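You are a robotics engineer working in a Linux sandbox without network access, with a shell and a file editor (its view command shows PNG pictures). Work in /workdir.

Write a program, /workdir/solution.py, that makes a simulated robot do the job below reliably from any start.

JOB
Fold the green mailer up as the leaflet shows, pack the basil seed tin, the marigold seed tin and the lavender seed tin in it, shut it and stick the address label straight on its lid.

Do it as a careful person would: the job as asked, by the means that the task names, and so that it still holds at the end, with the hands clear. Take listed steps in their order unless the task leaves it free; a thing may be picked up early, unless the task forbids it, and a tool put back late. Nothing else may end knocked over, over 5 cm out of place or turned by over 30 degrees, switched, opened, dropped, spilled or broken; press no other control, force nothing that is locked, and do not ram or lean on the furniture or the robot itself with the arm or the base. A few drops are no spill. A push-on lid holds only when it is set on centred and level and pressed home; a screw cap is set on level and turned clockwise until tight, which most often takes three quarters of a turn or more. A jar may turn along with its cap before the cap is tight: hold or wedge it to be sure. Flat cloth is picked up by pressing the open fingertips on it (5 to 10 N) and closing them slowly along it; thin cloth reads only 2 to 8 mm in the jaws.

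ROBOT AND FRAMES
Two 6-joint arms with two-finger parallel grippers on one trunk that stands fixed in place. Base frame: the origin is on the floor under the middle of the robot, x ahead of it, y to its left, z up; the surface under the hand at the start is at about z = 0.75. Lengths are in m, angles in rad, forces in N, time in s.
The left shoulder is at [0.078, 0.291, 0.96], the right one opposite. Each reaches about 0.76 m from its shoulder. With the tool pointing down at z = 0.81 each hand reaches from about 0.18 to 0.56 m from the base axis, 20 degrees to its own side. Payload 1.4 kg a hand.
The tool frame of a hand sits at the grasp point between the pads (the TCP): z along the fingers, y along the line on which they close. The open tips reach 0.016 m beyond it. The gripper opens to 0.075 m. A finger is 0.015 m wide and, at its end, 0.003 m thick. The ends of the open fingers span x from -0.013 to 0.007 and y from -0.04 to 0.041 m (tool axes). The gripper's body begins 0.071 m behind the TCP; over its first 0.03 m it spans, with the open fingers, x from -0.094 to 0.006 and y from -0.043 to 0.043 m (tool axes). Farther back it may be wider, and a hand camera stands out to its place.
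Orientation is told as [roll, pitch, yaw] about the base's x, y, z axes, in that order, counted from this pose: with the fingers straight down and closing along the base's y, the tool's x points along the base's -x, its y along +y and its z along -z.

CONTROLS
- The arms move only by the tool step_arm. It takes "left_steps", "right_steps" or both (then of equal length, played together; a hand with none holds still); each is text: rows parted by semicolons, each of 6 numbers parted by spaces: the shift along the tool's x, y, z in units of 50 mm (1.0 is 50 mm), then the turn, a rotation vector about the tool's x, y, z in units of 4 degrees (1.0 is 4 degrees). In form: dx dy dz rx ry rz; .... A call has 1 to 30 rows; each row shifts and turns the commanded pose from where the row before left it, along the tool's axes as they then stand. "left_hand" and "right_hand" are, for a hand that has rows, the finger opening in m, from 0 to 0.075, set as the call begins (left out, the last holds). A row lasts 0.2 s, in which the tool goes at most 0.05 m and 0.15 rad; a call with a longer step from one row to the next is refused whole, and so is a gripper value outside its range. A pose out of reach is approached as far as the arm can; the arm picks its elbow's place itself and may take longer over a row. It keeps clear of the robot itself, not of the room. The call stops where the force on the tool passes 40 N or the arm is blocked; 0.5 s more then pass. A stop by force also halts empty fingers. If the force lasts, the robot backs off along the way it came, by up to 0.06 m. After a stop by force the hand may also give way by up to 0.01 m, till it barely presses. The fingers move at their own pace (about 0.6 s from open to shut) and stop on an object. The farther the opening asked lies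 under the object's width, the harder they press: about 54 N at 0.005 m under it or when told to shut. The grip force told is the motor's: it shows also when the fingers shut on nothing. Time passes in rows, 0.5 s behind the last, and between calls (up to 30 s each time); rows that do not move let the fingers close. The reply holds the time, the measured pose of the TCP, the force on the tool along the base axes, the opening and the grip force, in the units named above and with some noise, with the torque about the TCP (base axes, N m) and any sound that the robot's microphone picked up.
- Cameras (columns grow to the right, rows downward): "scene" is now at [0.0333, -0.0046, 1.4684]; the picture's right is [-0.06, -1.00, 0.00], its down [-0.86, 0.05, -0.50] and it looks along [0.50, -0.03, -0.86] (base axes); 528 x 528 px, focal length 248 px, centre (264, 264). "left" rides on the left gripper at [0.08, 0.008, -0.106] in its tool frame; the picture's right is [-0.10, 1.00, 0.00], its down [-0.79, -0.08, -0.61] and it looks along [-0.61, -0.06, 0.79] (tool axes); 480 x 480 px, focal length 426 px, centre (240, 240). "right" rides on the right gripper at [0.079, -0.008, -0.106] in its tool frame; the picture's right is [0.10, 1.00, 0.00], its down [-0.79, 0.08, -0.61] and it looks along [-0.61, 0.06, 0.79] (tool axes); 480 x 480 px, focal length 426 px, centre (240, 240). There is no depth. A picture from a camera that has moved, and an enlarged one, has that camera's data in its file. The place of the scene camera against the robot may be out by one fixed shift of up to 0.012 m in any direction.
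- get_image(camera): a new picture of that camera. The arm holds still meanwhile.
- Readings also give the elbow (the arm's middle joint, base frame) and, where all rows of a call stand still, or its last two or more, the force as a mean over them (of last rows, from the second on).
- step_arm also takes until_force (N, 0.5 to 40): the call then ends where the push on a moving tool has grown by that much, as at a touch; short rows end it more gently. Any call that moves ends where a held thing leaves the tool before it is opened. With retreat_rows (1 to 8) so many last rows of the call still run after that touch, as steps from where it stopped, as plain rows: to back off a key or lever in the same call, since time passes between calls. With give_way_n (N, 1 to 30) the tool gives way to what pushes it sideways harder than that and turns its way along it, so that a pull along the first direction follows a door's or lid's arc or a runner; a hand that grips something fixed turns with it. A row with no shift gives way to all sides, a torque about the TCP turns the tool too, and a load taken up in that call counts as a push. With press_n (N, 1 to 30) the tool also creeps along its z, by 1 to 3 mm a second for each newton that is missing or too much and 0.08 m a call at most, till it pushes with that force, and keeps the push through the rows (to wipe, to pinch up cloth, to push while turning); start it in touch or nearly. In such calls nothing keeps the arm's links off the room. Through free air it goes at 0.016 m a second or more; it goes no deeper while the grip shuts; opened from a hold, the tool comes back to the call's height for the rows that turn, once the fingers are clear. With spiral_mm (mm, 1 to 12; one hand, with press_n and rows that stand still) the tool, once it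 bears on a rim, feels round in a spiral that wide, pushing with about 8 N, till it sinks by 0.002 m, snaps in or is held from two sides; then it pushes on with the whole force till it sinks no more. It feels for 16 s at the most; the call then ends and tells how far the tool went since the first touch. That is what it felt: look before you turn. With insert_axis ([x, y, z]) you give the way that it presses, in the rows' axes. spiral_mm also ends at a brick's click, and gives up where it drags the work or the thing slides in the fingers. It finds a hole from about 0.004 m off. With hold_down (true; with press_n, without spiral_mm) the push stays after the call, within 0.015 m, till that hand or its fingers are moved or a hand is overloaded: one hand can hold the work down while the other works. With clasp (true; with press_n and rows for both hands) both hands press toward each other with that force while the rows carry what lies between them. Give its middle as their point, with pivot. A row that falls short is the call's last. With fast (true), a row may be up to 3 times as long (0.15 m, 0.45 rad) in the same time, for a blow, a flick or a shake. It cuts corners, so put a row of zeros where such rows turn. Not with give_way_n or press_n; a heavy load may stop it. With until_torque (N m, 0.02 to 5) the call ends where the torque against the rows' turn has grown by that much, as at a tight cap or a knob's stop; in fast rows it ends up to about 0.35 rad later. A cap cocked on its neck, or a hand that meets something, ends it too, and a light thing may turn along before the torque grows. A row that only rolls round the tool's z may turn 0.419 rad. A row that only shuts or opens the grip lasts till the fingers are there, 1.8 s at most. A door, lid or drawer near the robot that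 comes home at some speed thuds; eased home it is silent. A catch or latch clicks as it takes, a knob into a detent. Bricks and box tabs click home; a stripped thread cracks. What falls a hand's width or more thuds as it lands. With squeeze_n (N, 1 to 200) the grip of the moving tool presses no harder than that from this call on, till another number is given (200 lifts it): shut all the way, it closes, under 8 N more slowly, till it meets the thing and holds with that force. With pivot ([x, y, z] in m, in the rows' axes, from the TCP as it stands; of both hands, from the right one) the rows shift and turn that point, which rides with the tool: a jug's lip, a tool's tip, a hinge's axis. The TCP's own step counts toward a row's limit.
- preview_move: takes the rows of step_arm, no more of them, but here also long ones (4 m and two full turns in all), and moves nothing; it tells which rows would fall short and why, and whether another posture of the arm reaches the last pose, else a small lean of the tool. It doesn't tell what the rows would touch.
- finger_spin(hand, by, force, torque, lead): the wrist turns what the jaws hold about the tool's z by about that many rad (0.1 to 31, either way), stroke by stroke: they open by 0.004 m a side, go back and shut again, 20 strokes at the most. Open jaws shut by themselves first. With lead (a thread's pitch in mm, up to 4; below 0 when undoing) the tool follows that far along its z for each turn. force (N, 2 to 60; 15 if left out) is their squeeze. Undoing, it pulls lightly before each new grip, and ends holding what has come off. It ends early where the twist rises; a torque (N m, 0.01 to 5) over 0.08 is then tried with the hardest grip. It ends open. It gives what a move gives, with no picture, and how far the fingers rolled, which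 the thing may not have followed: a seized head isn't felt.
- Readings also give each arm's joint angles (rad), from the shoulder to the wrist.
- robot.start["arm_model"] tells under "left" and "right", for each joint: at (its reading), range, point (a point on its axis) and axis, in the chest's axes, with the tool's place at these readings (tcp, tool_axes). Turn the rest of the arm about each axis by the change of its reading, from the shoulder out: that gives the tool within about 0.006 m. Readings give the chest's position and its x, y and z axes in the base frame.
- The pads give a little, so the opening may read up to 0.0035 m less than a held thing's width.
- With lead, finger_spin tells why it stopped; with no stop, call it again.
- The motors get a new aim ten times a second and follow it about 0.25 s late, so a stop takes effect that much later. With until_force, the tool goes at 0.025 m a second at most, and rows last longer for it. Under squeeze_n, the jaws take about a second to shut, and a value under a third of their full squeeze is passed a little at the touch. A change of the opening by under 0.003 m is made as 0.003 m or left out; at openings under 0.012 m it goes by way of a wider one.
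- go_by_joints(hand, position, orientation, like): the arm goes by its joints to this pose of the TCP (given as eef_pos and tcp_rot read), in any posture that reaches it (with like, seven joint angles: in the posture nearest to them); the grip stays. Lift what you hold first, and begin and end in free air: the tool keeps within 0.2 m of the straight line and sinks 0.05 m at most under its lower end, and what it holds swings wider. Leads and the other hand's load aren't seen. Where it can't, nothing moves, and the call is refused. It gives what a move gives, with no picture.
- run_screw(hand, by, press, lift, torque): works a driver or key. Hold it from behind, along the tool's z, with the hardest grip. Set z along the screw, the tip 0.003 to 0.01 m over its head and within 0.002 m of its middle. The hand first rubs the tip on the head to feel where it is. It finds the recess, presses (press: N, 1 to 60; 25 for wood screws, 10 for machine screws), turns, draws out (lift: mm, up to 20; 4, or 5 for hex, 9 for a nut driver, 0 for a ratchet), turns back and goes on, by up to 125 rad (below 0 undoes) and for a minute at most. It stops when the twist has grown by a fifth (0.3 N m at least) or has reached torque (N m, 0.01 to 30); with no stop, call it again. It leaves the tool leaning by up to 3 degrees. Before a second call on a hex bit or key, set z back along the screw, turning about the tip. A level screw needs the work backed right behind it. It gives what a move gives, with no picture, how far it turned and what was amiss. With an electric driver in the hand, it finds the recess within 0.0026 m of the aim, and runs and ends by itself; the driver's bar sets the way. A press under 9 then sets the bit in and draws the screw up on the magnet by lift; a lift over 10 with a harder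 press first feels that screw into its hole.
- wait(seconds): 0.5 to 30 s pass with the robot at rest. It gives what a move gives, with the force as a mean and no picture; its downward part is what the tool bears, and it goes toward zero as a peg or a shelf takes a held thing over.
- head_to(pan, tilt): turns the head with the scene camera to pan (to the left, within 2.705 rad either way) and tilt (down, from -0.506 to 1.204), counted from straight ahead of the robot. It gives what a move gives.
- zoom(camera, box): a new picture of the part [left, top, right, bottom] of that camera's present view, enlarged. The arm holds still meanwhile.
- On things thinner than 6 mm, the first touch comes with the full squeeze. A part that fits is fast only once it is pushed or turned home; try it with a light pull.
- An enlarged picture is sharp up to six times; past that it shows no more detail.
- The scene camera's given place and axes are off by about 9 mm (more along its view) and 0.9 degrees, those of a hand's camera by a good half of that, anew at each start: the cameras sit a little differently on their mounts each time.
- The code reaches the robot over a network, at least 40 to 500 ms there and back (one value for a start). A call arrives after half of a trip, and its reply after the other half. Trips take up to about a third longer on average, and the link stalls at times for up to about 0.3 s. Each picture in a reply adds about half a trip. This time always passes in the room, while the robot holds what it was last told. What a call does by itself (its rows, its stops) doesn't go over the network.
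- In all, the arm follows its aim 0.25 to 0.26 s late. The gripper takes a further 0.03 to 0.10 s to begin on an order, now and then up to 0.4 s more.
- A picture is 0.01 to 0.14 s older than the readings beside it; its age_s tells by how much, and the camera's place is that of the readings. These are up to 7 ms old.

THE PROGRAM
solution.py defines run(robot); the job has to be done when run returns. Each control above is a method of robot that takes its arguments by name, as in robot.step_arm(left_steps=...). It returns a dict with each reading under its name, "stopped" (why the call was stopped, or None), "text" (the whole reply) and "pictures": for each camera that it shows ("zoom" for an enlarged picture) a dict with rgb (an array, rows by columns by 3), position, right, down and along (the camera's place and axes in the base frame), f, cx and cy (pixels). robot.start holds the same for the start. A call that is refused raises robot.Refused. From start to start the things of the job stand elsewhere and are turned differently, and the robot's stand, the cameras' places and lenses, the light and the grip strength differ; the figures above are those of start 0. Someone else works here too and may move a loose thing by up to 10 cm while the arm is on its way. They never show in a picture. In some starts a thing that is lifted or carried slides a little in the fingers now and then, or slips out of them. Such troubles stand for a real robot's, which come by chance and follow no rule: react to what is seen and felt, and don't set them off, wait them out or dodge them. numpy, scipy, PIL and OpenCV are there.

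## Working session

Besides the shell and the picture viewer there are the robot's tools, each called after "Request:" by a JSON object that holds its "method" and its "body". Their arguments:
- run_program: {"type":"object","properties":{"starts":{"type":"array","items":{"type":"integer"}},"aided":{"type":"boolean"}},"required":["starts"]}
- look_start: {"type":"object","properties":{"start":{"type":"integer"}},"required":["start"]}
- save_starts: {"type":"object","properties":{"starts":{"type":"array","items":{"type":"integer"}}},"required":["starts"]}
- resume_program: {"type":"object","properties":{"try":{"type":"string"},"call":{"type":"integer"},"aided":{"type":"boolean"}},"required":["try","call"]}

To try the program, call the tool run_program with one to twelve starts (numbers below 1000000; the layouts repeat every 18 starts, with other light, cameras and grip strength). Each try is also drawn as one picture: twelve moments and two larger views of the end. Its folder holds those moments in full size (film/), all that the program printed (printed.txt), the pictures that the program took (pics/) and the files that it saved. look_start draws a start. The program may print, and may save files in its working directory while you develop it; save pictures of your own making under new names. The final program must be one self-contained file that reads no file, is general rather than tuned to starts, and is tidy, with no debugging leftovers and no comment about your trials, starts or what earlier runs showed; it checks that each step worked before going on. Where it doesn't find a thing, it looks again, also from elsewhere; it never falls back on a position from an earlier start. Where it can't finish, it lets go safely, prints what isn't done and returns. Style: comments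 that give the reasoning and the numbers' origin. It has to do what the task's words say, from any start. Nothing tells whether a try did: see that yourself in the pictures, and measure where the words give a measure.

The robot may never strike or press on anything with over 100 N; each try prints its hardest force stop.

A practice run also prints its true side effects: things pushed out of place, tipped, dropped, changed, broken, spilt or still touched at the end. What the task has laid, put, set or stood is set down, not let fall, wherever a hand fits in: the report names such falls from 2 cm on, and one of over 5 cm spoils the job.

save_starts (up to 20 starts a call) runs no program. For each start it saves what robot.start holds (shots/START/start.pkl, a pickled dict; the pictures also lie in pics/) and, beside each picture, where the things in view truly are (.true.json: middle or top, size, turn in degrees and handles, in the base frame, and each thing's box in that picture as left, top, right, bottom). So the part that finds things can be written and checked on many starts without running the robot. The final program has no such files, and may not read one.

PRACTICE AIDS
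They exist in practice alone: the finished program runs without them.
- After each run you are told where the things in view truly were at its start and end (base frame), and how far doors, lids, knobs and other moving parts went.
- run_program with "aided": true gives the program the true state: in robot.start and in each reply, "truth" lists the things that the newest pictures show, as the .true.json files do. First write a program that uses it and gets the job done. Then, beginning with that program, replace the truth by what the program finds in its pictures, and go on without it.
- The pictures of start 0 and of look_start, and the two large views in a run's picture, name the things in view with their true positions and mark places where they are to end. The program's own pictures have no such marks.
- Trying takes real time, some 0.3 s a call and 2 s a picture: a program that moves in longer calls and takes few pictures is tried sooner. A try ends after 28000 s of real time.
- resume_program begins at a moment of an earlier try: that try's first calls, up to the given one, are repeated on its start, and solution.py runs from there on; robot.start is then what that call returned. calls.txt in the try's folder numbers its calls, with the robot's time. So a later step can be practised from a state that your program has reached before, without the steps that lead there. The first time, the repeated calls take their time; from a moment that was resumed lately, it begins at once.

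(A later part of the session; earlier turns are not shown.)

```bash
cd /workdir; cat runs/076_start27/log.txt | cut -c1-400; echo ------; cat runs/076_start36/log.txt | cut -c1-400; wc -l src/*.py dev/*.py
```

```text
from /workdir/runs/075_start27/cal.pkl
   [m0 #1]
look |  | box [0 0] -0 tilt 0
front left x72 c-1 l14
  F25 S9 f-2 a0=0.0 at 3 z-12 t-0.9 | -2:-1.0/59/0.0 -1:-0.8/59/0.0 0:-0.7/59/0.0 1:-0.5/58/0.2 2:-0.5/58/0.2 3:-0.3/58/0.3 4:0.8/58/1.8 6:3.2/58/4.7 8:5.1/58/7.1
  F15 S6 f-1 a0=0.2 at 2 z-4 t-0.9 | -1:-1.2/59/0.1 0:-0.8/59/0.2 1:-0.1/59/1.1 2:0.2/59/1.4 3:1.3/59/2.8 4:2.3/59/4.0 6:4.9/56/7.1
  F15 S9 f-1 a0=0.2 at 1 z-4 t-1.1 | -1:-1.4/54/0.1 0:-1.0/54/0.2 1:-0.2/54/1.0 2:0.7/54/2.0 3:1.6/54/2.9 4:3.0/51/4.4 6:4.9/51/6.6
  F20 S14 f-1 a0=0.3 at 3 z-7 t-0.8 | -1:-1.3/51/0.2 0:-1.0/51/0.2 1:-0.1/51/1.0 2:0.7/51/2.0 3:1.5/51/2.8 4:2.5/51/3.9 6:4.5/51/6.1
tuck right c1 l5
  F25 S9 f-2 a0=0.0 at -7 z-8 t-3.4 | -2:-1.4/46/-0.0 -1:-1.1/34/0.0
  F15 S6 f-1 a0=-0.0 at -4 z-3 t-2.0 | -1:-1.0/54/-0.0 0:-0.5/40/-0.0 1:-0.1/24/0.0
  F15 S9 f-1 a0=0.1 at -3 z-5 t-1.9 | -1:-1.9/67/0.2 0:-1.1/67/1.1 1:-0.1/67/2.6 2:0.9/67/4.1 3:1.6/67/5.2 4:2.6/67/6.8
  F20 S14 f-1 a0=0.4 at -4 z-6 t-2.0 | -1:-2.2/65/0.3 0:-0.9/65/1.9 1:-0.2/65/3.0 2:0.6/65/4.2 3:1.6/65/5.8 4:2.3/65/7.1
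Ri right c-1 l5
  F25 S9 f-2 a0=-0.0 at -1 z-4 t-2.0 | -2:-2.1/47/0.5 -1:-1.8/47/0.6 0:-1.2/47/1.2 1:-0.1/47/2.3 2:0.9/47/3.6 3:1.7/47/4.6 4:2.4/47/5.3 6:4.3/47/7.4
   SAYS 160 right hand out of reach, approached as far as the arm can: row 1 (row 1: the arm can't take that pose from this posture; short by 0.0 m and 0.052 rad)
  F15 S6 f-1 a0=0.7 at -2 z-2 t-1.7 | -1:-2.0/50/0.7 0:-1.5/50/0.9 1:-0.8/50/1.7 2:0.4/50/2.8 3:1.4/50/3.8 4:2.0/49/4.4 6:4.1/49/6.5
   SAYS 176 right hand out of reach, approached as far as the arm can: row 1 (row 1: the arm can't take that pose from this posture; short by 0.0 m and 0.052 rad)
  F15 S9 f-1 a0=0.2 at -2 z-1 t-1.5 | -1:-1.9/48/0.3 0:-1.4/48/0.5 1:-0.4/48/1.6 2:0.6/48/2.5 3:1.6/48/3.5 4:2.5/48/4.4 6:4.3/48/6.2
   SAYS 192 right hand out of reach, approached as far as the arm can: row 1 (row 1: the arm can't take that pose from this posture; short by 0.0 m and 0.087 rad)
  F20 S14 f-1 a0=0.4 at -2 z-2 t-1.6 | -1:-1.8/49/0.4 0:-1.4/49/0.6 1:-0.6/49/1.3 2:0.4/49/2.5 3:1.2/49/3.3 4:2.6/48/4.8 6:4.4/48/6.7
front left x72 c-1 l28
   SAYS 199 left hand out of reach, approached as far as the arm can: row 28 (row 28: the arm would meet the robot's body; short by 0.008 m and 0.017 rad)
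   SAYS 201 left hand out of reach, approached as far as the arm can: row 1 (row 1: the arm would meet the robot's body; short by 0.022 m and 0.035 rad)
   SAYS 202 left hand out of reach, approached as far as the arm can: row 1 (row 1: the arm would meet the robot's body; short by 0.004 m and 0.0 rad)
   SAYS 205 left hand out of reach, approached as far as the arm can: row 2 (row 2: the arm would meet the robot's body; short by 0.004 m and 0.0 rad)
   SAYS 206 left hand out of reach, approached as far as the arm can: row 1 (row 1: the arm would meet the robot's body; short by 0.044 m and 0.122 rad)
  F25 S9 f-2 a0=0.4 at -1 z34 t0.2 | -2:0.2/0/0.4
  F15 S6 f-1 a0=0.4 at -1 z99 t1.6 | -1:1.3/0/0.4
  F15 S9 f-1 a0=0.4 at -2 z99 t1.6 | -1:1.3/0/0.4
  F20 S14 f-1 a0=0.4 at -1 z65 t2.0 | -1:1.5/0/0.4
tuck right c1 l14
  F25 S9 f-2 a0=0.4 at -7 z-10 t-3.2 | -2:-3.1/64/0.4 -1:-1.7/64/1.7 0:-1.2/64/2.6 1:-0.1/64/4.2 2:0.8/64/5.6 3:1.7/64/6.8
  F15 S6 f-1 a0=0.6 at -3 z-4 t-1.8 | -1:-2.0/66/0.5 0:-0.6/66/2.2 1:0.2/66/3.4 2:1.0/66/4.6 3:1.8/66/6.0 4:3.3/60/6.5
  F15 S9 f-1 a0=0.5 at -4 z-4 t-2.0 | -1:-1.8/64/0.6 0:-0.8/64/2.0 1:0.4/64/3.6 2:1.1/64/4.8 3:2.1/64/6.1
  F20 S14 f-1 a0=0.6 at -6 z-7 t-2.3 | -1:-2.4/66/0.6 0:-1.1/66/1.9 1:-0.1/66/3.5 2:0.3/66/4.5 3:1.2/65/5.9 4:1.9/65/6.9
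Ri right c-1 l14
   SAYS 313 right hand out of reach, approached as far as the arm can: row 3 (row 3: the arm would meet the robot's body; short by 0.011 m and 0.035 rad)
   SAYS 322 right hand out of reach, approached as far as the arm can: row 1 (row 1: the arm can't take that pose from this posture; short by 0.0 m and 0.087 rad)
  F25 S9 f-2 a0=0.1 at -1 z-1 t-1.9 | -2:-1.8/43/0.5 -1:-1.5/43/0.6 0:-0.8/43/1.4 1:0.0/43/2.2 2:1.4/43/3.5 3:1.9/43/4.1 4:2.6/43/4.9 6:4.8/43/7.1
   SAYS 332 right hand out of reach, approached as far as the arm can: row 1 (row 1: the arm can't take that pose from this posture; short by 0.0 m and 0.052 rad)
  F15 S6 f-1 a0=0.1 at 0 z2 t-0.2 | -1:0.0/0/0.1
   SAYS 342 right hand out of reach, approached as far as the arm can: row 1 (row 1: the arm can't take that pose from this posture; short by 0.0 m and 0.052 rad)
  F15 S9 f-1 a0=0.2 at 1 z3 t-0.1 | -1:-0.1/0/0.1
   SAYS 350 right hand out of reach, approached as far as the arm can: row 4 (row 4: the arm would meet the robot's body; short by 0.011 m and 0.035 rad)
  F20 S14 f-1 a0=0.1 at -0 z5 t-0.4 | -1:-0.2/0/0.1
------
from /workdir/runs/075_start36/cal.pkl
   [m0 #1]
look |  | box [0 0] 0 tilt 0
front right x72 c1 l28
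   SAYS 13 stopped in row 5 (right hand): the arm was blocked (hand on something outside); the commanded pose is now the measured one
   (25, 9, -2) a move was stopped: stopped in row 5 (right hand): the arm was blocked (hand on something outside); the commanded pose is now the measured one
  F15 S6 f-1 a0=0.0 at -1 z1 t-1.5 | -1:-1.7/65/0.0 0:-1.1/65/0.0 1:-0.1/59/1.6 2:1.6/55/3.3 3:2.9/51/4.9 4:4.3/49/6.3
  F15 S9 f-1 a0=0.0 at -1 z2 t-1.5 | -1:-1.5/60/-0.0 0:-1.1/60/0.3 1:0.0/60/1.7 2:1.1/60/3.0 3:1.9/60/3.9 4:3.0/60/5.3 6:4.6/60/7.4
  F20 S14 f-1 a0=0.1 at 3 z-2 t-0.8 | -1:-0.7/61/0.0 0:-0.6/61/0.2 1:0.2/60/1.3 2:1.1/60/2.4 3:2.0/60/3.7 4:2.9/60/4.9 6:4.9/60/7.5
Ri right c-1 l5
  F25 S9 f-2 a0=-0.0 at 4 z-3 t-0.9 | -2:-0.9/51/0.5 -1:-1.2/48/0.6 0:-0.8/48/1.0 1:-0.2/48/1.6 2:0.6/48/2.6 3:1.9/48/3.9 4:2.9/48/5.0 6:4.7/48/7.0
  F15 S6 f-1 a0=1.1 at 2 z0 t-0.5 | -1:-0.9/47/0.7 0:-0.5/47/1.1 1:-0.0/47/1.7 2:0.9/47/2.7 3:1.9/47/3.7 4:3.0/47/4.9 6:5.0/47/6.9
  F15 S9 f-1 a0=0.7 at 2 z0 t-0.6 | -1:-1.1/47/0.6 0:-0.6/47/1.1 1:0.3/47/2.0 2:1.1/47/2.8 3:2.1/47/4.0 4:3.3/47/5.3 6:5.2/47/7.3
  F20 S14 f-1 a0=0.7 at 2 z-0 t-0.9 | -1:-1.3/47/0.7 0:-0.9/47/1.2 1:-0.2/47/1.9 2:0.9/47/3.1 3:1.8/47/4.1 4:2.9/47/5.3 6:4.7/47/7.4
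Li left c-1 l28
  F25 S9 f-2 a0=-0.0 at 3 z-7 t-1.4 | -2:-1.3/48/0.3 -1:-0.9/48/0.4 0:-0.7/46/0.6 1:-0.5/46/0.8 2:0.2/46/1.6 3:1.4/46/3.0 4:2.6/46/4.3 6:4.6/46/6.6
  F15 S6 f-1 a0=1.1 at -1 z-0 t-1.2 | -1:-1.3/49/0.9 0:-1.1/47/0.7 1:-0.7/47/1.0 2:0.4/47/2.2 3:1.6/47/3.3 4:2.4/47/4.3 6:4.5/46/6.4
  F15 S9 f-1 a0=1.0 at 1 z-1 t-1.3 | -1:-1.4/40/0.7 0:-0.7/40/1.2 1:0.0/40/2.0 2:1.3/40/3.2 3:2.1/40/4.1 4:2.9/40/5.0 6:4.7/40/6.9
  F20 S14 f-1 a0=0.6 at -0 z-3 t-0.8 | -1:-1.2/47/0.5 0:-1.0/46/0.6 1:-1.0/46/0.6 2:0.3/46/2.0 3:1.3/46/3.1 4:2.3/46/4.2 6:4.6/46/6.8
front left x-72 c-1 l14
  F25 S9 f-2 a0=0.1 at 8 z-6 t-0.6 | -2:-0.0/55/0.0 -1:0.2/55/1.0 0:0.7/55/1.7 1:1.6/55/2.8 2:2.5/55/4.0 3:3.4/55/5.1 4:4.2/55/6.1
  F15 S6 f-1 a0=0.3 at 1 z-1 t-1.0 | -1:-1.1/66/0.3 0:-0.4/58/0.8 1:0.2/53/1.4 2:1.1/53/2.3 3:2.4/53/3.7 4:3.6/53/5.0 6:5.5/53/7.2
  F15 S9 f-1 a0=0.2 at 2 z-1 t-0.7 | -1:-1.2/57/0.1 0:-0.2/57/1.3 1:0.6/57/2.2 2:1.3/57/3.0 3:2.5/57/4.6 4:3.6/57/5.8 6:5.5/57/8.1
  F20 S14 f-1 a0=0.0 at 3 z-3 t-0.6 | -1:-0.8/59/0.0 0:-0.2/59/1.0 1:0.7/59/2.2 2:1.1/59/2.7 3:2.3/59/4.1 4:3.5/59/5.7 6:5.5/59/8.1
Ri right c-1 l14
  F25 S9 f-2 a0=0.8 at 7 z-2 t-0.7 | -2:-0.4/48/0.5 -1:-0.5/47/0.8 0:-0.0/47/1.3 1:1.1/47/2.6 2:1.9/47/3.4 3:3.2/47/5.0 4:4.0/47/5.9 6:6.1/47/8.2
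  F15 S6 f-1 a0=1.0 at 3 z1 t-0.7 | -1:-1.1/47/0.8 0:-0.7/47/1.1 1:0.3/47/2.1 2:1.1/47/2.9 3:2.1/47/4.0 4:3.4/47/5.4 6:5.7/47/7.8
  F15 S9 f-1 a0=1.0 at 2 z1 t-0.4 | -1:-0.8/47/0.8 0:-0.4/47/1.3 1:0.4/47/2.0 2:1.9/47/3.5 3:2.4/47/4.0 4:3.6/47/5.4 6:5.5/47/7.5
  F20 S14 f-1 a0=0.9 at 4 z-0 t-0.2 | -1:-0.8/48/0.8 0:-0.6/48/1.0 1:-0.1/48/1.4 2:1.2/48/2.7 3:2.3/48/3.9 4:3.4/48/5.1 6:5.4/47/7.9
Li right c-1 l28
   SAYS 322 stopped in row 5 (right hand): the arm was blocked (hand on something outside); the commanded pose is now the measured one
   (25, 9, -2) a move was stopped: stopped in row 5 (right hand): the arm was blocked (hand on something outside); the commanded pose is now the measured one
  F15 S6 f-1 a0=0.7 at -6 z-1 t-2.0 | -1:-1.0/36/0.3 0:-0.2/29/0.3 1:0.1/22/0.3 2:0.5/15/0.3
  F15 S9 f-1 a0=0.2 at -6 z-1 t-2.0 | -1:-2.1/48/0.6 0:-1.5/48/1.2 1:-0.6/48/2.1 2:0.3/48/3.0 3:1.2/48/3.9 4:2.1/48/4.9 6:4.1/48/6.8
  F20 S14 f-1 a0=0.9 at -8 z-4 t-2.8 | -1:-2.8/51/0.9 0:-2.1/51/1.4 1:-1.2/51/2.3 2:-0.3/51/3.3 3:0.5/51/4.1 4:1.4/51/5.0 6:3.3/51/6.9
   311 src/a_geo.py
   387 src/b_motion.py
   210 src/c_sight.py
   175 src/c_things.py
   218 src/d_moves.py
   132 src/e_eyes.py
   544 src/e_job.py
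   104 dev/aid.py
    60 dev/aid_old.py
     6 dev/c1.py
    31 dev/c2.py
     7 dev/c3.py
    36 dev/c4.py
    11 dev/c5.py
    25 dev/c6.py
    75 dev/chk.py
    27 dev/e1.py
    17 dev/e2.py
    20 dev/e3.py
    22 dev/e4.py
    24 dev/e5.py
    22 dev/e6.py
    31 dev/e7.py
    23 dev/e8.py
    13 dev/e9.py
    38 dev/errfit.py
    57 dev/flat.py
    82 dev/geo.py
    49 dev/kin.py
    11 dev/lab.py
    20 dev/lib.py
    16 dev/mont.py
   134 dev/mot.py
    24 dev/off.py
     1 dev/opt.py
    44 dev/p1.py
    25 dev/plan.py
    17 dev/rect.py
    34 dev/shape.py
     8 dev/v1.py
     9 dev/v2.py
    28 dev/x0.py
    88 dev/x0_old.py
    30 dev/x1.py
    11 dev/x2.py
    10 dev/x3.py
    24 dev/x4.py
    17 dev/x5.py
    20 dev/x6.py
    20 dev/x7.py
    20 dev/x8.py
    10 dev/y1.py
     7 dev/y2.py
    11 dev/z1.py
  3396 total
```

```bash
cd /workdir; cat src/a_geo.py
```

```text
"""Fold the green mailer, pack three seed tins, shut it and label it.

Lengths are in mm, angles in degrees (joints in rad), forces in N. A pose is a 4 x 4 matrix.
The box frame has its origin on the table under the middle of the mailer's floor, x to the right
along the front wall, y toward the lid and z up. "side" is +1 for right and -1 for left.
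"""
import re

import cv2
import numpy as np
from scipy.ndimage import map_coordinates
from scipy.optimize import least_squares
from scipy.spatial.distance import cdist
from scipy.spatial.transform import Rotation

X, Y, Z = np.eye(3)
RIGHT, LEFT = 1, -1
NAME = {RIGHT: "right", LEFT: "left"}
TABLE_Z = 750.0  # given with the task


class Trouble(Exception):
    """A step could not be done as planned; the caller looks again and decides."""


# ---------------------------------------------------------------- geometry

def sin(deg):
    return np.sin(np.radians(deg))


def cos(deg):
    return np.cos(np.radians(deg))


def unit(v):
    return np.asarray(v, float) / np.linalg.norm(v)


def cross(a, b):
    return np.array([a[1] * b[2] - a[2] * b[1], a[2] * b[0] - a[0] * b[2], a[0] * b[1] - a[1] * b[0]])


def exp_rot(v):
    """Rotation matrix of a rotation vector in rad."""
    t = np.linalg.norm(v)
    if t < 1e-12:
        return np.eye(3)
    k = np.array([[0, -v[2], v[1]], [v[2], 0, -v[0]], [-v[1], v[0], 0]]) / t
    return np.eye(3) + np.sin(t) * k + (1 - np.cos(t)) * k @ k


def log_rot(r):
    return Rotation.from_matrix(r).as_rotvec()


def pose(r=np.eye(3), p=(0, 0, 0)):
    t = np.eye(4)
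    t[:3, :3], t[:3, 3] = r, p
    return t


def shift(x, y, z):
    return pose(p=(x, y, z))


def turn(axis, deg, about=(0, 0, 0)):
    r = exp_rot(np.asarray(axis, float) * np.radians(deg))
    return pose(r, about - r @ about)


def inverse(t):
    return pose(t[:3, :3].T, -t[:3, :3].T @ t[:3, 3])


def apply(t, points):
    """Moves points by a pose, or by each of a stack of poses."""
    return np.asarray(points, float) @ np.swapaxes(t[..., :3, :3], -1, -2) + (t[:3, 3] if t.ndim == 2 else t[:, None, :3, 3])


def nudge(x):
    """A small pose from three shifts (mm) and three turns (mrad)."""
    return pose(exp_rot(np.asarray(x[3:]) / 1000), x[:3])


def nudge_of(t):
    return np.r_[t[:3, 3], log_rot(t[:3, :3]) * 1000]


def blend(a, b, f):
    w = log_rot(b[:3, :3] @ a[:3, :3].T)
    return pose(exp_rot(w * f) @ a[:3, :3], a[:3, 3] + f * (b[:3, 3] - a[:3, 3]))


def gap(a, b):
    """Distance (mm) and angle (degrees) between two poses."""
    return np.linalg.norm(a[:3, 3] - b[:3, 3]), np.degrees(np.linalg.norm(log_rot(a[:3, :3] @ b[:3, :3].T)))


def hand_pose(tip, back, camera):
    """Pose of the fingertips: back points from them to the wrist, camera roughly to the camera's side."""
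    z = -unit(back)
    x = unit(camera - (np.dot(camera, z)) * z)
    return pose(np.c_[x, cross(z, x), z], tip)


def box_frame(x, y, yaw):
    """Box frame in the base frame; yaw 0 has the lid pointing straight away from the robot."""
    x, y, yaw = np.broadcast_arrays(x, y, yaw)
    o = 0.0 * x
    rows = [[sin(yaw), cos(yaw), o, x], [-cos(yaw), sin(yaw), o, y], [o, o, o + 1, o + TABLE_Z], [o, o, o, o + 1]]
    return np.moveaxis(np.array(rows), (0, 1), (-2, -1))


def place_of(frame):
    return np.array([frame[0, 3], frame[1, 3], np.degrees(np.arctan2(frame[1, 1], frame[0, 1]))])


# ---------------------------------------------------------------- the mailer
# Measured on enlarged pictures of the flat blank. The card is 2 thick and bends about its middle.

FLOOR_X, FLOOR_Y = 85.75, 53.5  # creases of the side walls, and of the front and back walls
WALL = 49.7                     # height of the walls
EAR_X, TOP_X, INNER_X = 83.3, 135.7, 140.5
LID_Y, WING_X, TUCK_Y = 103.4, 77.3, 207.0
MID = 1.0


def both_halves(half):
    return half + [(-x, y) for x, y in reversed(half)]


def mailer_panels():
    """name: (parent, point on the crease, axis of folding up, outline in the flat blank)."""
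    ear = [(EAR_X, 55.2), (128.5, 55.3), (132.3, 59.2), (132.3, 86.2), (107.8, 100.2), (EAR_X, 102.0)]
    tuck = [(73.3, TUCK_Y), (73.3, 233), (71, 242), (64, 250), (53, 253.3)]
    wing = [(WING_X, 104.5), (88.5, 109.5), (99.5, 119.5), (109.5, 134), (119.1, 149.8), (119.1, 189.4), (WING_X, 204.7)]
    panels = {
        "floor": (None, None, None, both_halves([(FLOOR_X, -FLOOR_Y), (FLOOR_X, FLOOR_Y)])),
        "front": ("floor", (0, -FLOOR_Y), -X, both_halves([(EAR_X, -103.0), (EAR_X, -FLOOR_Y)])),
        "back": ("floor", (0, FLOOR_Y), X, both_halves([(EAR_X, FLOOR_Y), (EAR_X, LID_Y)])),
        "lid": ("back", (0, LID_Y), X, both_halves([(WING_X, LID_Y), (WING_X, TUCK_Y)])),
        "tuck": ("lid", (0, TUCK_Y), X, both_halves(tuck))}
    for side in (RIGHT, LEFT):
        def strip(x0, x1, y0, y1):
            return [(x0, -y0), (x1, -y1), (x1, y1), (x0, y0)]
        parts = {"front ear": ("front", EAR_X, [(x, -y) for x, y in reversed(ear)]),
                 "back ear": ("back", EAR_X, ear),
                 "outer": ("floor", FLOOR_X, strip(FLOOR_X, TOP_X, 53.8, 53.8)),
                 "top": (("outer", side), TOP_X, strip(TOP_X, INNER_X, 51.8, 51.5)),
                 "inner": (("top", side), INNER_X, strip(INNER_X, 188.5, 51.5, 48.3)),
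                 "wing": ("lid", WING_X, wing)}
        for name, (parent, crease, outline) in parts.items():
            outline = [(side * x, y) for x, y in outline][::side]
            panels[name, side] = (parent, (side * crease, 0), -side * Y, outline)
    return {name: (parent, at and np.array([*at, MID]), axis, np.array([(x, y, MID) for x, y in outline]))
            for name, (parent, at, axis, outline) in panels.items()}


PANELS = mailer_panels()


def panel_poses(angles):
    """For each panel, the pose that takes its points from the flat blank to the box frame."""
    poses = {"floor": np.eye(4)}
    for name, (parent, at, axis, _) in PANELS.items():
        if parent:
            poses[name] = poses[parent] @ turn(axis, angles.get(name, 0), at)
    return poses


# ---------------------------------------------------------------- the arms

TIP = shift(0, 0, 16)  # the fingertips end 16 beyond the TCP
DOWN = np.diag([-1.0, 1, -1])
JOINTS = [0, 1, 3, 4, 5, 6]  # the third of the seven readings is a dummy
# From readings of small free moves and of pressing on the table: a joint stays put until its aim
# leads by SLACK (rad), and gives way by 1 / STIFFNESS (rad per N mm).
SLACK = np.array([.005, .020, .010, .009, .011, .011])
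STIFFNESS = np.array([70, 70, 70, 10, 10.5, 10]) * 1000.0
LEVER = np.array([450, 450, 400, 250, 200, 100])  # about how far a rad of each joint moves the hand
# How an arm differs from its readings, from fits to hand pictures. The rows: the joints' zeros (mrad), their
# sag (mrad per N m), and the places of the hand's camera and of the whole arm (mm and mrad).
USUAL_ERRORS = np.array([[0, 0, 5, 0, 0, 0], [0, .8, .8, 8.5, 4, 0], [0, 0, 0, 0, 0, 0], [5, 0, -3, 0, -18, 0]])
ERROR_SPREADS = np.array([[10, 10, 12, 50, 30, 60], [.1, .7, 1.5, 3, 5, .1], [4, 4, 7, 5, 5, 5], [14, 5, 3, 6, 3, .1]])
PLAY = np.array([1.5, 1.2, .3, 0, 1.3, 1.5]) / 1000  # rad by which a joint trails its motor


def tcp_pose(reply, name):
    return pose(Rotation.from_euler("xyz", reply[name + "_tcp_rot"]).as_matrix() @ DOWN, np.array(reply[name + "_eef_pos"]) * 1000)


def camera_pose(data):
    axes = Rotation.from_matrix(np.c_[data["right"], data["down"], data["along"]]).as_matrix()
    return pose(axes, np.array(data["position"]) * 1000)


class Arm:
    """Kinematics of one arm, with the errors of its readings as far as they have been measured."""

    def __init__(self, start, side):
        self.side, self.name = side, NAME[side]
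        model, chest = start["arm_model"][self.name], np.array(start["chest position"])
        self.at, self.range = np.array(model["at"])[JOINTS], np.array(model["range"])[JOINTS]
        self.points = (np.array(model["point"])[JOINTS] + chest) * 1000
        self.axes = np.array([unit(a) for a in np.array(model["axis"])[JOINTS]])
        axes = Rotation.from_matrix(np.array(model["tool_axes"]).T).as_matrix()
        self.tool = pose(axes, (np.array(model["tcp"]) + chest) * 1000)
        self.lens = inverse(tcp_pose(start, self.name)) @ camera_pose(start["pictures"][self.name])
        self.set_errors(np.zeros(24))
        # Link lengths for the closed-form solution, with the upper arm upright and the rest level.
        tcp, p, _ = self.chain([0, 0, np.pi / 2, 0, np.pi / 2, 0])
        self.foot, self.shoulder = p[0, :2], np.array([p[1, 0] - p[0, 0], p[1, 2]])
        self.upper, self.fore = np.linalg.norm(p[2] - p[1]), np.linalg.norm(p[3] - p[2])
        self.crook = np.arctan2(p[3, 2] - p[2, 2], p[3, 0] - p[2, 0])
        self.knuckle = p[4, 0] - p[3, 0]
        self.wrist = apply(inverse(tcp @ TIP), [p[4, 0], p[5, 1], p[5, 2]])

    def set_errors(self, x):
        """x counts in spreads from what is usual."""
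        offset, sag, mount, stand = USUAL_ERRORS + ERROR_SPREADS * x.reshape(4, 6)
        self.offset, self.sag, self.mount = offset / 1000, sag / 1000, nudge(mount)
        self.stand = shift(*self.points[0]) @ nudge(stand) @ shift(*-self.points[0])
        self.unstand = inverse(self.stand)

    def chain(self, q):
        """TCP pose, and a point and the direction of each joint's axis."""
        r, p, points, axes = np.eye(3), np.zeros(3), [], []
        for point, axis, angle in zip(self.points, self.axes, q - self.at):
            points.append(r @ point + p)
            axes.append(r @ axis)
            step = exp_rot(axis * angle)
            p, r = p + r @ (point - step @ point), r @ step
        return pose(r, p) @ self.tool, np.array(points), np.array(axes)

    def jacobian(self, q):
        tcp, points, axes = self.chain(q)
        tip = tcp @ TIP
        return np.vstack([np.cross(axes, tip[:3, 3] - points).T, axes.T]), tip

    def gravity(self, q):
        """Rough torque of the arm's weight about each joint (N m); it only has to scale the sag."""
        tcp, p, axes = self.chain(q)
        at = np.array([p[1], (p[1] + p[2]) / 2, (p[2] + p[3]) / 2, (p[3] + p[4]) / 2, p[5], p[5] + 40 * tcp[:3, 2]])
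        mass = np.array([0, 1.4, 1.0, .45, .4, .7])
        return np.array([cross(mass[j:] @ (at[j:] - p[j]), -.00981 * Z) @ axes[j] for j in range(6)])

    def true_joints(self, q):
        return q + self.offset + self.sag * self.gravity(q)

    def tip(self, q):
        """Where the fingertips truly are at the joint readings q."""
        return self.stand @ self.chain(self.true_joints(q))[0] @ TIP

    def camera(self, q):
        return self.tip(q) @ inverse(TIP) @ self.lens @ self.mount

    def closed_form(self, tip):
        """True joint angles, elbow up, and the room (rad) left to limits, full stretch and singular poses.
        Takes one pose or a stack of them."""
        def dot(a, b):
            return (a * b).sum(-1)

        tip = self.unstand @ tip
        x, z = tip[..., :3, 0], tip[..., :3, 2]
        wrist = tip[..., :3, :3] @ self.wrist + tip[..., :3, 3]
        out = (wrist - [*self.foot, 0]) * [1, 1, 0]
        radius = np.sqrt(dot(out, out))
        u = out / radius[..., None]
        n = u[..., [1, 0, 2]] * [-1, 1, 0]
        pitch = np.arctan2(-z[..., 2], dot(z, u))
        a5 = u * np.sin(pitch)[..., None] + Z * np.cos(pitch)[..., None]
        r = radius - self.shoulder[0] - self.knuckle * np.cos(pitch)
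        h = wrist[..., 2] - self.shoulder[1] + self.knuckle * np.sin(pitch)
        c = (r * r + h * h - self.upper ** 2 - self.fore ** 2) / (2 * self.upper * self.fore)
        bend = np.arccos(np.clip(c, -1, 1))
        q2 = np.arctan2(r, h) - np.arctan2(self.fore * np.sin(bend), self.upper + self.fore * np.cos(bend))
        q3, q5 = bend + self.crook, np.arccos(np.clip(self.side * dot(z, n), -1, 1))
        # The left arm is the mirror image of the right one.
        q = np.stack([self.side * np.arctan2(u[..., 1], u[..., 0]), q2, q3, pitch + np.pi / 2 - q2 - q3, q5,
                      self.side * np.arctan2(dot(x, np.cross(a5, z)), -dot(x, a5))], -1)
        low, high = self.range.T + self.offset
        return q, np.min([np.minimum(q - low, high - q).min(-1), np.where(c < 1, bend - .25, .75 - c),
                          np.minimum(q5, np.pi - q5) - .25, (radius - 90) / 150], 0)

    def regular(self, q):
        """Whether rows can lead through q: elbow and wrist bent, the wrist in front of the shoulder."""
        out = self.shoulder[0] + self.upper * np.sin(q[1]) + self.fore * np.sin(q[1] + q[2] - self.crook)
        return q[2] - self.crook > .2 and .2 < q[4] < np.pi - .2 and out + self.knuckle * np.sin(q[1] + q[2] + q[3]) > 70

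    def refine(self, tip, q):
        for _ in range(6):
            j, now = self.jacobian(q)
            error = np.r_[tip[:3, 3] - now[:3, 3], log_rot(tip[:3, :3] @ now[:3, :3].T)]
            if np.abs(error[:3]).max() < .01 and np.abs(error[3:]).max() < 1e-4:
                break
            q = q + np.linalg.lstsq(j, error, rcond=1e-6)[0]
        return q

    def solve(self, tip):
        """Joint readings at which the fingertips are truly at this pose."""
        q, room = self.closed_form(tip)
        if room > -.1:
            q = self.refine(self.unstand @ tip, q)
            q = q - self.offset - self.sag * self.gravity(q)
            if min((q - self.range[:, 0]).min(), (self.range[:, 1] - q).min()) > .025:
                return q
        raise Trouble(f"the {self.name} hand can't reach {np.round(tip[:3, 3])}")

    def room(self, tips):
        return self.closed_form(np.array(tips))[1].min()
```

```bash
cd /workdir; cat src/b_motion.py
```

```text
# ---------------------------------------------------------------- keeping clear

def block(centre, size):
    """An obstacle: centre is a pose or a point."""
    centre = np.asarray(centre, float)
    return inverse(centre if centre.ndim == 2 else shift(*centre)), np.array(size) / 2


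def mailer_blocks(frame, angles):
    poses = panel_poses(angles)
    return [block(frame @ poses[name] @ shift(*(p.min(0) + p.max(0)) / 2), np.ptp(p, axis=0) + 2 * Z)
            for name, (_, _, _, p) in PANELS.items()]


# Balls (x, y, z, radius) that fill a finger and the hand, from the fingertips; after the given sizes and
# the hand cameras' pictures. A finger is a wedge: straight on the camera's side, sloping on the other.
FINGER = np.array([(0, 1, -4, 5), (-3, 2, -15, 8), (-11, 3, -28, 13), (-6, 6, -45, 12), (-32, 6, -48, 12),
                   (-8, 11, -66, 15), (-42, 11, -67, 15), (-78, 12, -74, 16)], float)
PALM = np.array([(x, y, -92, 22) for x in (-14, -45, -76) for y in (-26, 0, 26)] +
                [(-44, 0, -128, 31), (-44, 0, -155, 31), (20, 0, -136, 14), (50, 0, -136, 14), (86, 0, -135, 27)], float)


def hand_balls(width):
    finger = FINGER + (0, width / 2, 0, 0)
    return np.vstack([finger, finger * (1, -1, 1, 1), PALM])


def placed(balls, at):
    return np.c_[apply(at, balls[:, :3]), balls[:, 3]]


def arm_balls(arm, q, width):
    """Balls that fill the hand, the wrist and forearm, and the upper arm with the shoulder."""
    tcp, p, axes = arm.chain(arm.true_joints(q))
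    tcp, p = arm.stand @ tcp, apply(arm.stand, p)
    wrist = p[4] + axes[4] * ((p[5] - p[4]) @ axes[4])
    fore = [wrist + np.outer([-20, 18, 55], axes[4]), p[3] + np.outer([-20, 20], axes[3]), np.linspace(p[2], p[3], 7)]
    upper = [np.linspace(p[1], p[2], 5)[:-1], p[0] - np.outer([0, 45], Z)]
    return placed(hand_balls(width), tcp @ TIP), np.c_[np.vstack(fore), [44, 46, 50, 44, 44] + [38] * 7], np.c_[np.vstack(upper), np.full(6, 50)]


def apart(a, b):
    return (cdist(a[:, :3], b[:, :3]) - a[:, 3:] - b[:, 3]).min()


class Obstacles:
    def __init__(self, blocks, balls=np.array([[0, 0, 0, 0.0]])):
        self.frames, self.halves = np.array([b[0] for b in blocks]), np.array([b[1] for b in blocks])
        self.balls = balls

    def distance(self, centres, radii=0):
        """From the blocks to a set of balls, or to each of a stack of sets."""
        least = np.inf
        for frame, half in zip(self.frames, self.halves):
            beyond = np.abs(apply(frame, centres)) - half
            outside = np.sqrt((np.maximum(beyond, 0) ** 2).sum(-1))
            least = np.minimum(least, (outside + np.minimum(beyond.max(-1), 0) - radii).min(-1))
        return least

    def clearance(self, arm, q, width):
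        hand, fore, upper = arm_balls(arm, q, width)
        moving = np.vstack([hand, fore])
        return min(self.distance(moving[:, :3], moving[:, 3]), apart(self.balls, moving),
                   apart(upper, np.vstack([hand, self.balls])), apart(hand[-3:], fore[3:]) + 12)


def find_route(arm, start, goal, width, obstacles):
    """Joint-space corners from start to goal that keep clear; grows a tree from either end."""
    def clearance(q):
        return obstacles.clearance(arm, q, width)

    ends = [(q, clearance(q)) for q in (start, goal)]

    def free(a, b):
        for q in np.linspace(a, b, 2 + int(np.abs(b - a) @ LEVER / 14))[1:]:
            # 22 mm on the way, less only next to an end that is itself closer to something
            need = min([22] + [c - 2 + .05 * np.abs(q - end) @ LEVER for end, c in ends])
            if clearance(q) < need or not arm.regular(q):
                return False
        return True

    if free(start, goal):
        return [goal]
    random, trees = np.random.default_rng(0), ([[start]], [[goal]])
    for attempt in range(400):
        via = start + (goal - start) * random.choice([0, .5, 1]) + random.normal(size=6) * min(.15 + attempt / 150, .6)
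        via = np.clip(via, arm.range[:, 0] + .1, arm.range[:, 1] - .1)
        if not arm.regular(via) or clearance(via) < 22:
            continue
        ways = [min(tree, key=lambda way: np.abs(way[-1] - via) @ LEVER) for tree in trees]
        joined = [free(way[-1], via) for way in ways]
        if all(joined):
            corners, route = ways[0] + [via] + ways[1][::-1], [start]
            while len(corners) > 1:
                far = next(i for i in range(len(corners) - 1, 0, -1) if i == 1 or free(corners[0], corners[i]))
                corners = corners[far:]
                route.append(corners[0])
            return route[1:]
        for tree, way, ok in zip(trees, ways, joined):
            if ok:
                tree.append(way + [via])
    raise Trouble(f"no clear way for the {arm.name} hand")


# ---------------------------------------------------------------- choosing a place on the table

def card_points(angles):
    poses = panel_poses(angles)
    points = np.vstack([apply(poses[name], np.vstack([p, (p + np.roll(p, 1, 0)) / 2])) for name, (_, _, _, p) in PANELS.items()])
    return points[np.unique(np.round(points / 25), axis=0, return_index=True)[1]]


def grid(*axes):
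    return np.stack(np.meshgrid(*axes), -1).reshape(-1, len(axes))


class Placer:
    """Rates places (x, y, yaw) of the mailer for a step. The step lists its needs: for each telling
    moment {side: (pose in the box frame, opening)}. A rating of 1 is ample room, 0 is none."""

    def __init__(self, arms, things, edge, footing):
        """The floor may overhang the table's edge, but not within footing of its middle."""
        self.arms, self.things, self.edge = arms, Obstacles(things), edge
        self.footing = [(x, y, 0) for x in (-footing - 15, footing + 15) for y in (-footing, 50)]

    def on_table(self, frames, card):
        supported = apply(frames, self.footing)[..., 0].min(-1) - self.edge
        return np.minimum(1 + supported / 15, self.things.distance(apply(frames, card)) / 20)

    def bounds(self, places, needs, card):
        """Ratings without the forearms; quick, for many places at once."""
        frames, rating = box_frame(*places.T), np.full(len(places), 1.5)
        poses = [(side, *need[side]) for need in needs for side in need]
        for side, tip, _ in poses:
            left = rating > -.3
            rating[left] = np.minimum(rating[left], self.arms[side].closed_form(frames[left] @ tip)[1] / .3)
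        left = rating > -.3
        rating[left] = np.minimum(rating[left], self.on_table(frames[left], card))
        for _, tip, _ in poses:
            if tip[2, 3] < (55 if abs(tip[0, 3]) > 65 else 8):  # fingers that may press down need the table under them
                rating = np.minimum(rating, ((frames @ tip)[:, 0, 3] - self.edge - 10) / 25)
        for side, tip, width in poses:
            left, balls = rating > -.3, hand_balls(width)
            rating[left] = np.minimum(rating[left], self.things.distance(apply(frames[left] @ tip, balls[:, :3]), balls[:, 3]) / 25)
        return rating

    def forearms(self, place, needs):
        rating = 1.5
        for need in needs:
            arms = []
            for side, (tip, width) in need.items():
                arm = self.arms[side]
                hand, fore, upper = arm_balls(arm, arm.closed_form(box_frame(*place) @ tip)[0] - arm.offset, width)
                room = min(self.things.distance(fore[:, :3], fore[:, 3]), apart(upper, hand), (fore[:, 2] - fore[:, 3]).min() - TABLE_Z)
                tray = Obstacles([block(box_frame(*place) @ shift(0, 0, 25), (174, 108, 52))])
                rating = min(rating, room / 25, apart(hand[-3:], fore[3:]) / 15, tray.distance(fore[:, :3], fore[:, 3]) / 15)
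                arms.append((hand, fore))
            if len(arms) == 2:
                rating = min(rating, apart(arms[0][1], np.vstack(arms[1])) / 20, apart(arms[0][0], arms[1][1]) / 20)
        return rating

    def rate(self, place, needs, card):
        return min(self.bounds(np.array([place]), needs, card)[0], self.forearms(place, needs))

    def best(self, near, needs, card):
        """The best place and its rating; of equally good ones, the nearest."""
        best, top, rated = near, -np.inf, -1
        coarse = grid(np.arange(self.edge + 20, 520, 14), np.arange(-300, 170, 16), np.arange(-96, 61, 6))
        for fine in (False, True):
            places = best + grid(*np.outer([4, 5, 2], np.arange(-3, 4))) if fine else coarse
            cost = np.hypot(*(places - near)[:, :2].T) / 1500 + np.abs(places - near)[:, 2] / 400
            bounds = self.bounds(places, needs, card)
            for k in np.argsort(cost - bounds)[:150]:
                if bounds[k] - cost[k] <= top:
                    break
                rating = min(bounds[k], self.forearms(places[k], needs))
                if rating - cost[k] > top:
                    best, top, rated = places[k], rating - cost[k], rating
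        return best, rated

    def way(self, start, goal, grips, card):
        """Places that lead round the other things toward goal, as far as one of the grips reaches, and that grip."""
        vias = (start + goal) / 2 + grid(*np.outer([25, 25, (goal - start)[2] / 10], np.arange(-4, 5)))
        f = np.linspace(0, 1, 13)[:, None, None]
        ways = np.swapaxes((1 - f) ** 2 * start + 2 * f * (1 - f) * (2 * vias - (start + goal) / 2) + f ** 2 * goal, 0, 1)
        lack = 1 - np.minimum(self.on_table(box_frame(*ways.reshape(-1, 3).T), card), 1).reshape(len(ways), -1)
        length = np.linalg.norm(np.diff(ways, axis=1) * [1, 1, 2], axis=2).sum(1)
        way = ways[np.argmin((lack ** 2).sum(1) + length / 300)]

        def reach(grip):
            ratings = self.bounds(way, [grip], card[:1])
            for k in range(0, 13, 3):
                ratings[k] = min(ratings[k], self.forearms(way[k], [grip])) if ratings[:k + 1].min() > 0 else 0
            ratings = np.minimum.accumulate(ratings)
            count = (ratings > .2).sum()
            return count, ratings[count - 1]

        (count, _), grip = max(((reach(grip), grip) for grip in grips), key=lambda option: option[0])
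        if count < 2:
            raise Trouble("the mailer can't be moved from where it lies")
        return way[:count], grip


# ---------------------------------------------------------------- moving

def between(a, b, step, twist):
    """Poses after a up to b, at most step mm and twist degrees apart."""
    distance, angle = gap(a, b)
    n = max(1, int(np.ceil(max(distance / step, angle / twist))))
    return [blend(a, b, k / n) for k in range(1, n + 1)]


class Hand:
    """One arm's readings and orders. Its soft, sticky joints are aimed beyond where they are to go:
    by the slack, by what the wanted push bends them, and by a trim learnt from the readings."""

    def __init__(self, start, side):
        self.arm, self.side, self.name, self.adrift = Arm(start, side), side, NAME[side], False
        self.read(start)
        self.start_anew()

    def read(self, reply):
        self.tcp = tcp_pose(reply, self.name)
        # The pose is given with more digits than the joints.
        self.q = self.arm.refine(self.tcp @ TIP, np.array(reply[self.name + "_joint angles"])[JOINTS])
        self.width = reply[self.name + "_gripper_width"] * 1000
        self.force = np.array(reply[self.name + "_ft_force"])
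        self.adrift |= f"{self.name} hand out of reach" in reply.get("text", "")

    def start_anew(self):
        """After a stop, the robot counts rows from where the hand is."""
        self.aim, self.goal, self.target = self.tcp, self.q, self.q
        self.lead, self.trim, self.push = np.zeros(6), np.zeros(6), np.zeros(3)

    @property
    def tip(self):
        return self.arm.tip(self.q)

    @property
    def wanted(self):
        return self.arm.tip(self.goal)

    @property
    def lag(self):
        return self.wanted[:3, 3] - self.tip[:3, 3]

    def aims(self, goals, push, trim):
        """TCP aims for a run of joint goals; push and trim fade to their new values over five rows."""
        aims = []
        for k, goal in enumerate(goals, 1):
            f = min(1, k / min(5, len(goals)))
            force = self.push + f * (push - self.push)
            target = goal + self.trim + f * (trim - self.trim) + force @ self.arm.jacobian(goal)[0][:3] / STIFFNESS
            self.lead = np.clip(self.lead + 8 * (target - self.target), -SLACK, SLACK)
            self.target = target
            aims.append(self.arm.chain(target + self.lead)[0])
        self.goal, self.push, self.trim = goals[-1], push, trim
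        return aims

    def row(self, aim):
        step, self.aim = inverse(self.aim) @ aim, aim
        return " ".join(f"{v:.5f}" for v in np.r_[step[:3, 3] / 50, np.degrees(log_rot(step[:3, :3])) / 4])

    def corrected_trim(self, limit, free=None):
        """The trim that takes up what the hand lacks (but not along free), pushing with limit N at most."""
        j, _ = self.arm.jacobian(self.q)
        error = j @ (self.goal - self.q)
        if free is not None:
            error[:3] -= free * (error[:3] @ free)
        trim = self.trim + .8 * np.linalg.solve(j, error)
        force = np.linalg.solve(j.T, STIFFNESS * trim)[:3]
        return trim * min(1, limit / (np.linalg.norm(force) + 1e-9))


class Body:
    """Moves of one or both hands. Poses are those of the fingertips, in the base frame."""

    def __init__(self, robot):
        self.robot, self.clicks = robot, 0
        self.hands = {side: Hand(robot.start, side) for side in (RIGHT, LEFT)}

    def call(self, control, **arguments):
        reply = getattr(self.robot, control)(**arguments)
        for hand in self.hands.values():
            hand.read(reply)
        self.clicks += "".join(re.findall("heard:.*", reply["text"])).count("click")
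        return reply

    def play(self, goals, widths={}, pushes={}, trims={}, **options):
        """Plays lists of joint goals, a row each. Pushes stay until changed, trims end unless given."""
        count = max(map(len, goals.values()))
        aims = {side: self.hands[side].aims(run + run[-1:] * (count - len(run)), np.array(pushes.get(side, self.hands[side].push), float),
                                            trims.get(side, np.zeros(6))) for side, run in goals.items()}
        options.update({NAME[side] + "_hand": width / 1000 for side, width in widths.items()})
        while count:
            rows, numbers = {side: [] for side in aims}, []
            for k in range(count):
                # A call has up to 30 rows, each up to 50 mm and 8.6 degrees long.
                legs = {side: (self.hands[side].aim, run[k]) for side, run in aims.items()}
                parts = max(len(between(*leg, 48, 8.3)) for leg in legs.values())
                if len(numbers) + parts > 30:
                    break
                numbers += [k] * parts
                for side, leg in legs.items():
                    rows[side] += [self.hands[side].row(blend(*leg, (i + 1) / parts)) for i in range(parts)]
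            stop = self.call("step_arm", **options, **{NAME[side] + "_steps": ";".join(run) for side, run in rows.items()})["stopped"]
            done = numbers[-1] + 1
            if stop and "left the tool" in stop:
                # Card that gives way in the jaws ends the call as well. Both hands then lose their aims.
                row = re.search(r"row (\d+)", stop)
                done = numbers[min(int(row[1]), len(numbers)) - 1] if row else 0
                for side, hand in self.hands.items():
                    aims.setdefault(side, [hand.aim] * count)
                    hand.aim = hand.tcp
            elif stop:
                for hand in self.hands.values():
                    hand.start_anew()
                raise Trouble(f"a move was stopped: {stop}")
            aims, count = {side: run[done:] for side, run in aims.items()}, count - done

    def joint_goals(self, paths, step):
        """Straight legs through each hand's poses; both hands take each leg in the same time."""
        paths = {side: [self.hands[side].wanted] + (p if isinstance(p, list) else [p]) for side, p in paths.items()}
        goals = {side: [] for side in paths}
        for k in range(max(map(len, paths.values())) - 1):
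            legs = {side: (p + p[-1:] * (k + 1))[k:k + 2] for side, p in paths.items()}
            n = max(len(between(*leg, step, min(step * .4, 7))) for leg in legs.values())
            for side, leg in legs.items():
                goals[side] += [self.hands[side].arm.solve(blend(*leg, (i + 1) / n)) for i in range(n)]
        return goals

    def move(self, paths, step=12, widths={}, pushes={}, keep=False):
        """step is the way per row of 0.2 s; keep retains the trims."""
        goals = {side: run + run[-1:] for side, run in self.joint_goals(paths, step).items()}
        self.play(goals, widths, pushes, {side: self.hands[side].trim * keep for side in paths})

    def follow(self, paths, limit, step=8, rows=2, free=None, widths={}, pushes={}):
        """Moves against a resistance: a few rows at a time, each time making up for the lag."""
        goals = self.joint_goals(paths, step)
        for first in range(0, max(map(len, goals.values())), rows):
            self.play({side: run[first:first + rows] for side, run in goals.items()}, {} if first else widths, pushes,
                      {side: self.hands[side].corrected_trim(limit, free) for side in paths})

    def settle(self, side, limit=4, within=1.2, rounds=3, free=None):
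        hand = self.hands[side]
        for _ in range(rounds):
            lag = hand.lag if free is None else hand.lag - free * (hand.lag @ free)
            if np.linalg.norm(lag) < within:
                break
            self.play({side: [hand.goal] * 2}, trims={side: hand.corrected_trim(limit, free)})

    def press(self, side, force, rows=5):
        hand = self.hands[side]
        self.play({side: [hand.goal] * rows}, pushes={side: force}, trims={side: hand.trim})

    def grip(self, side, width, squeeze=200):
        hand = self.hands[side]
        self.play({side: [hand.goal] * (6 if squeeze < 200 else 3)}, {side: width}, trims={side: hand.trim}, squeeze_n=squeeze)

    def obstacles(self, side, blocks):
        other = self.hands[-side]
        return Obstacles(blocks, np.vstack(arm_balls(other.arm, other.q, other.width)))

    def travel(self, side, goal, blocks, width=None):
        """Through free air to a pose or to joint angles, round the blocks and the other arm."""
        hand = self.hands[side]
        goal = hand.arm.solve(goal) if np.ndim(goal) == 2 else np.array(goal, float)
        route = find_route(hand.arm, hand.goal, goal, max(hand.width, width or 0), self.obstacles(side, blocks))
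        goals = []
        for a, b in zip([hand.goal] + route, route):
            fine = np.linspace(a, b, 40)
            tcps = [hand.arm.chain(q)[0] for q in fine]
            # Rows of 35 mm or 7 degrees, and no joint faster than 0.12 rad a row.
            rows = np.cumsum([0] + [max(*(gap(s, t) / np.array([35, 7])), np.abs(fine[1] - a).max() / .12, 1e-6)
                                    for s, t in zip(tcps, tcps[1:])])
            goals += [a + (b - a) * f for f in np.interp(np.linspace(0, rows[-1], int(rows[-1]) + 2), rows, np.linspace(0, 1, 40))]
        self.play({side: goals + [goal]}, {} if width is None else {side: width}, {side: np.zeros(3)})
        if hand.adrift or np.abs(hand.q - goal).max() > .08:
            # The robot has cut a row short and counts on from elsewhere; an absolute order sets that right.
            tcp = hand.arm.chain(goal)[0]
            self.call("go_by_joints", hand=hand.name, position=list(tcp[:3, 3] / 1000), like=list(np.insert(goal, 2, 0)),
                      orientation=list(Rotation.from_matrix(tcp[:3, :3] @ DOWN).as_euler("xyz")))
            hand.aim, hand.lead, hand.adrift = tcp, np.zeros(6), False
            if np.abs(hand.q - goal).max() > .08:
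                raise Trouble(f"the {hand.name} hand did not get where it was sent")
```

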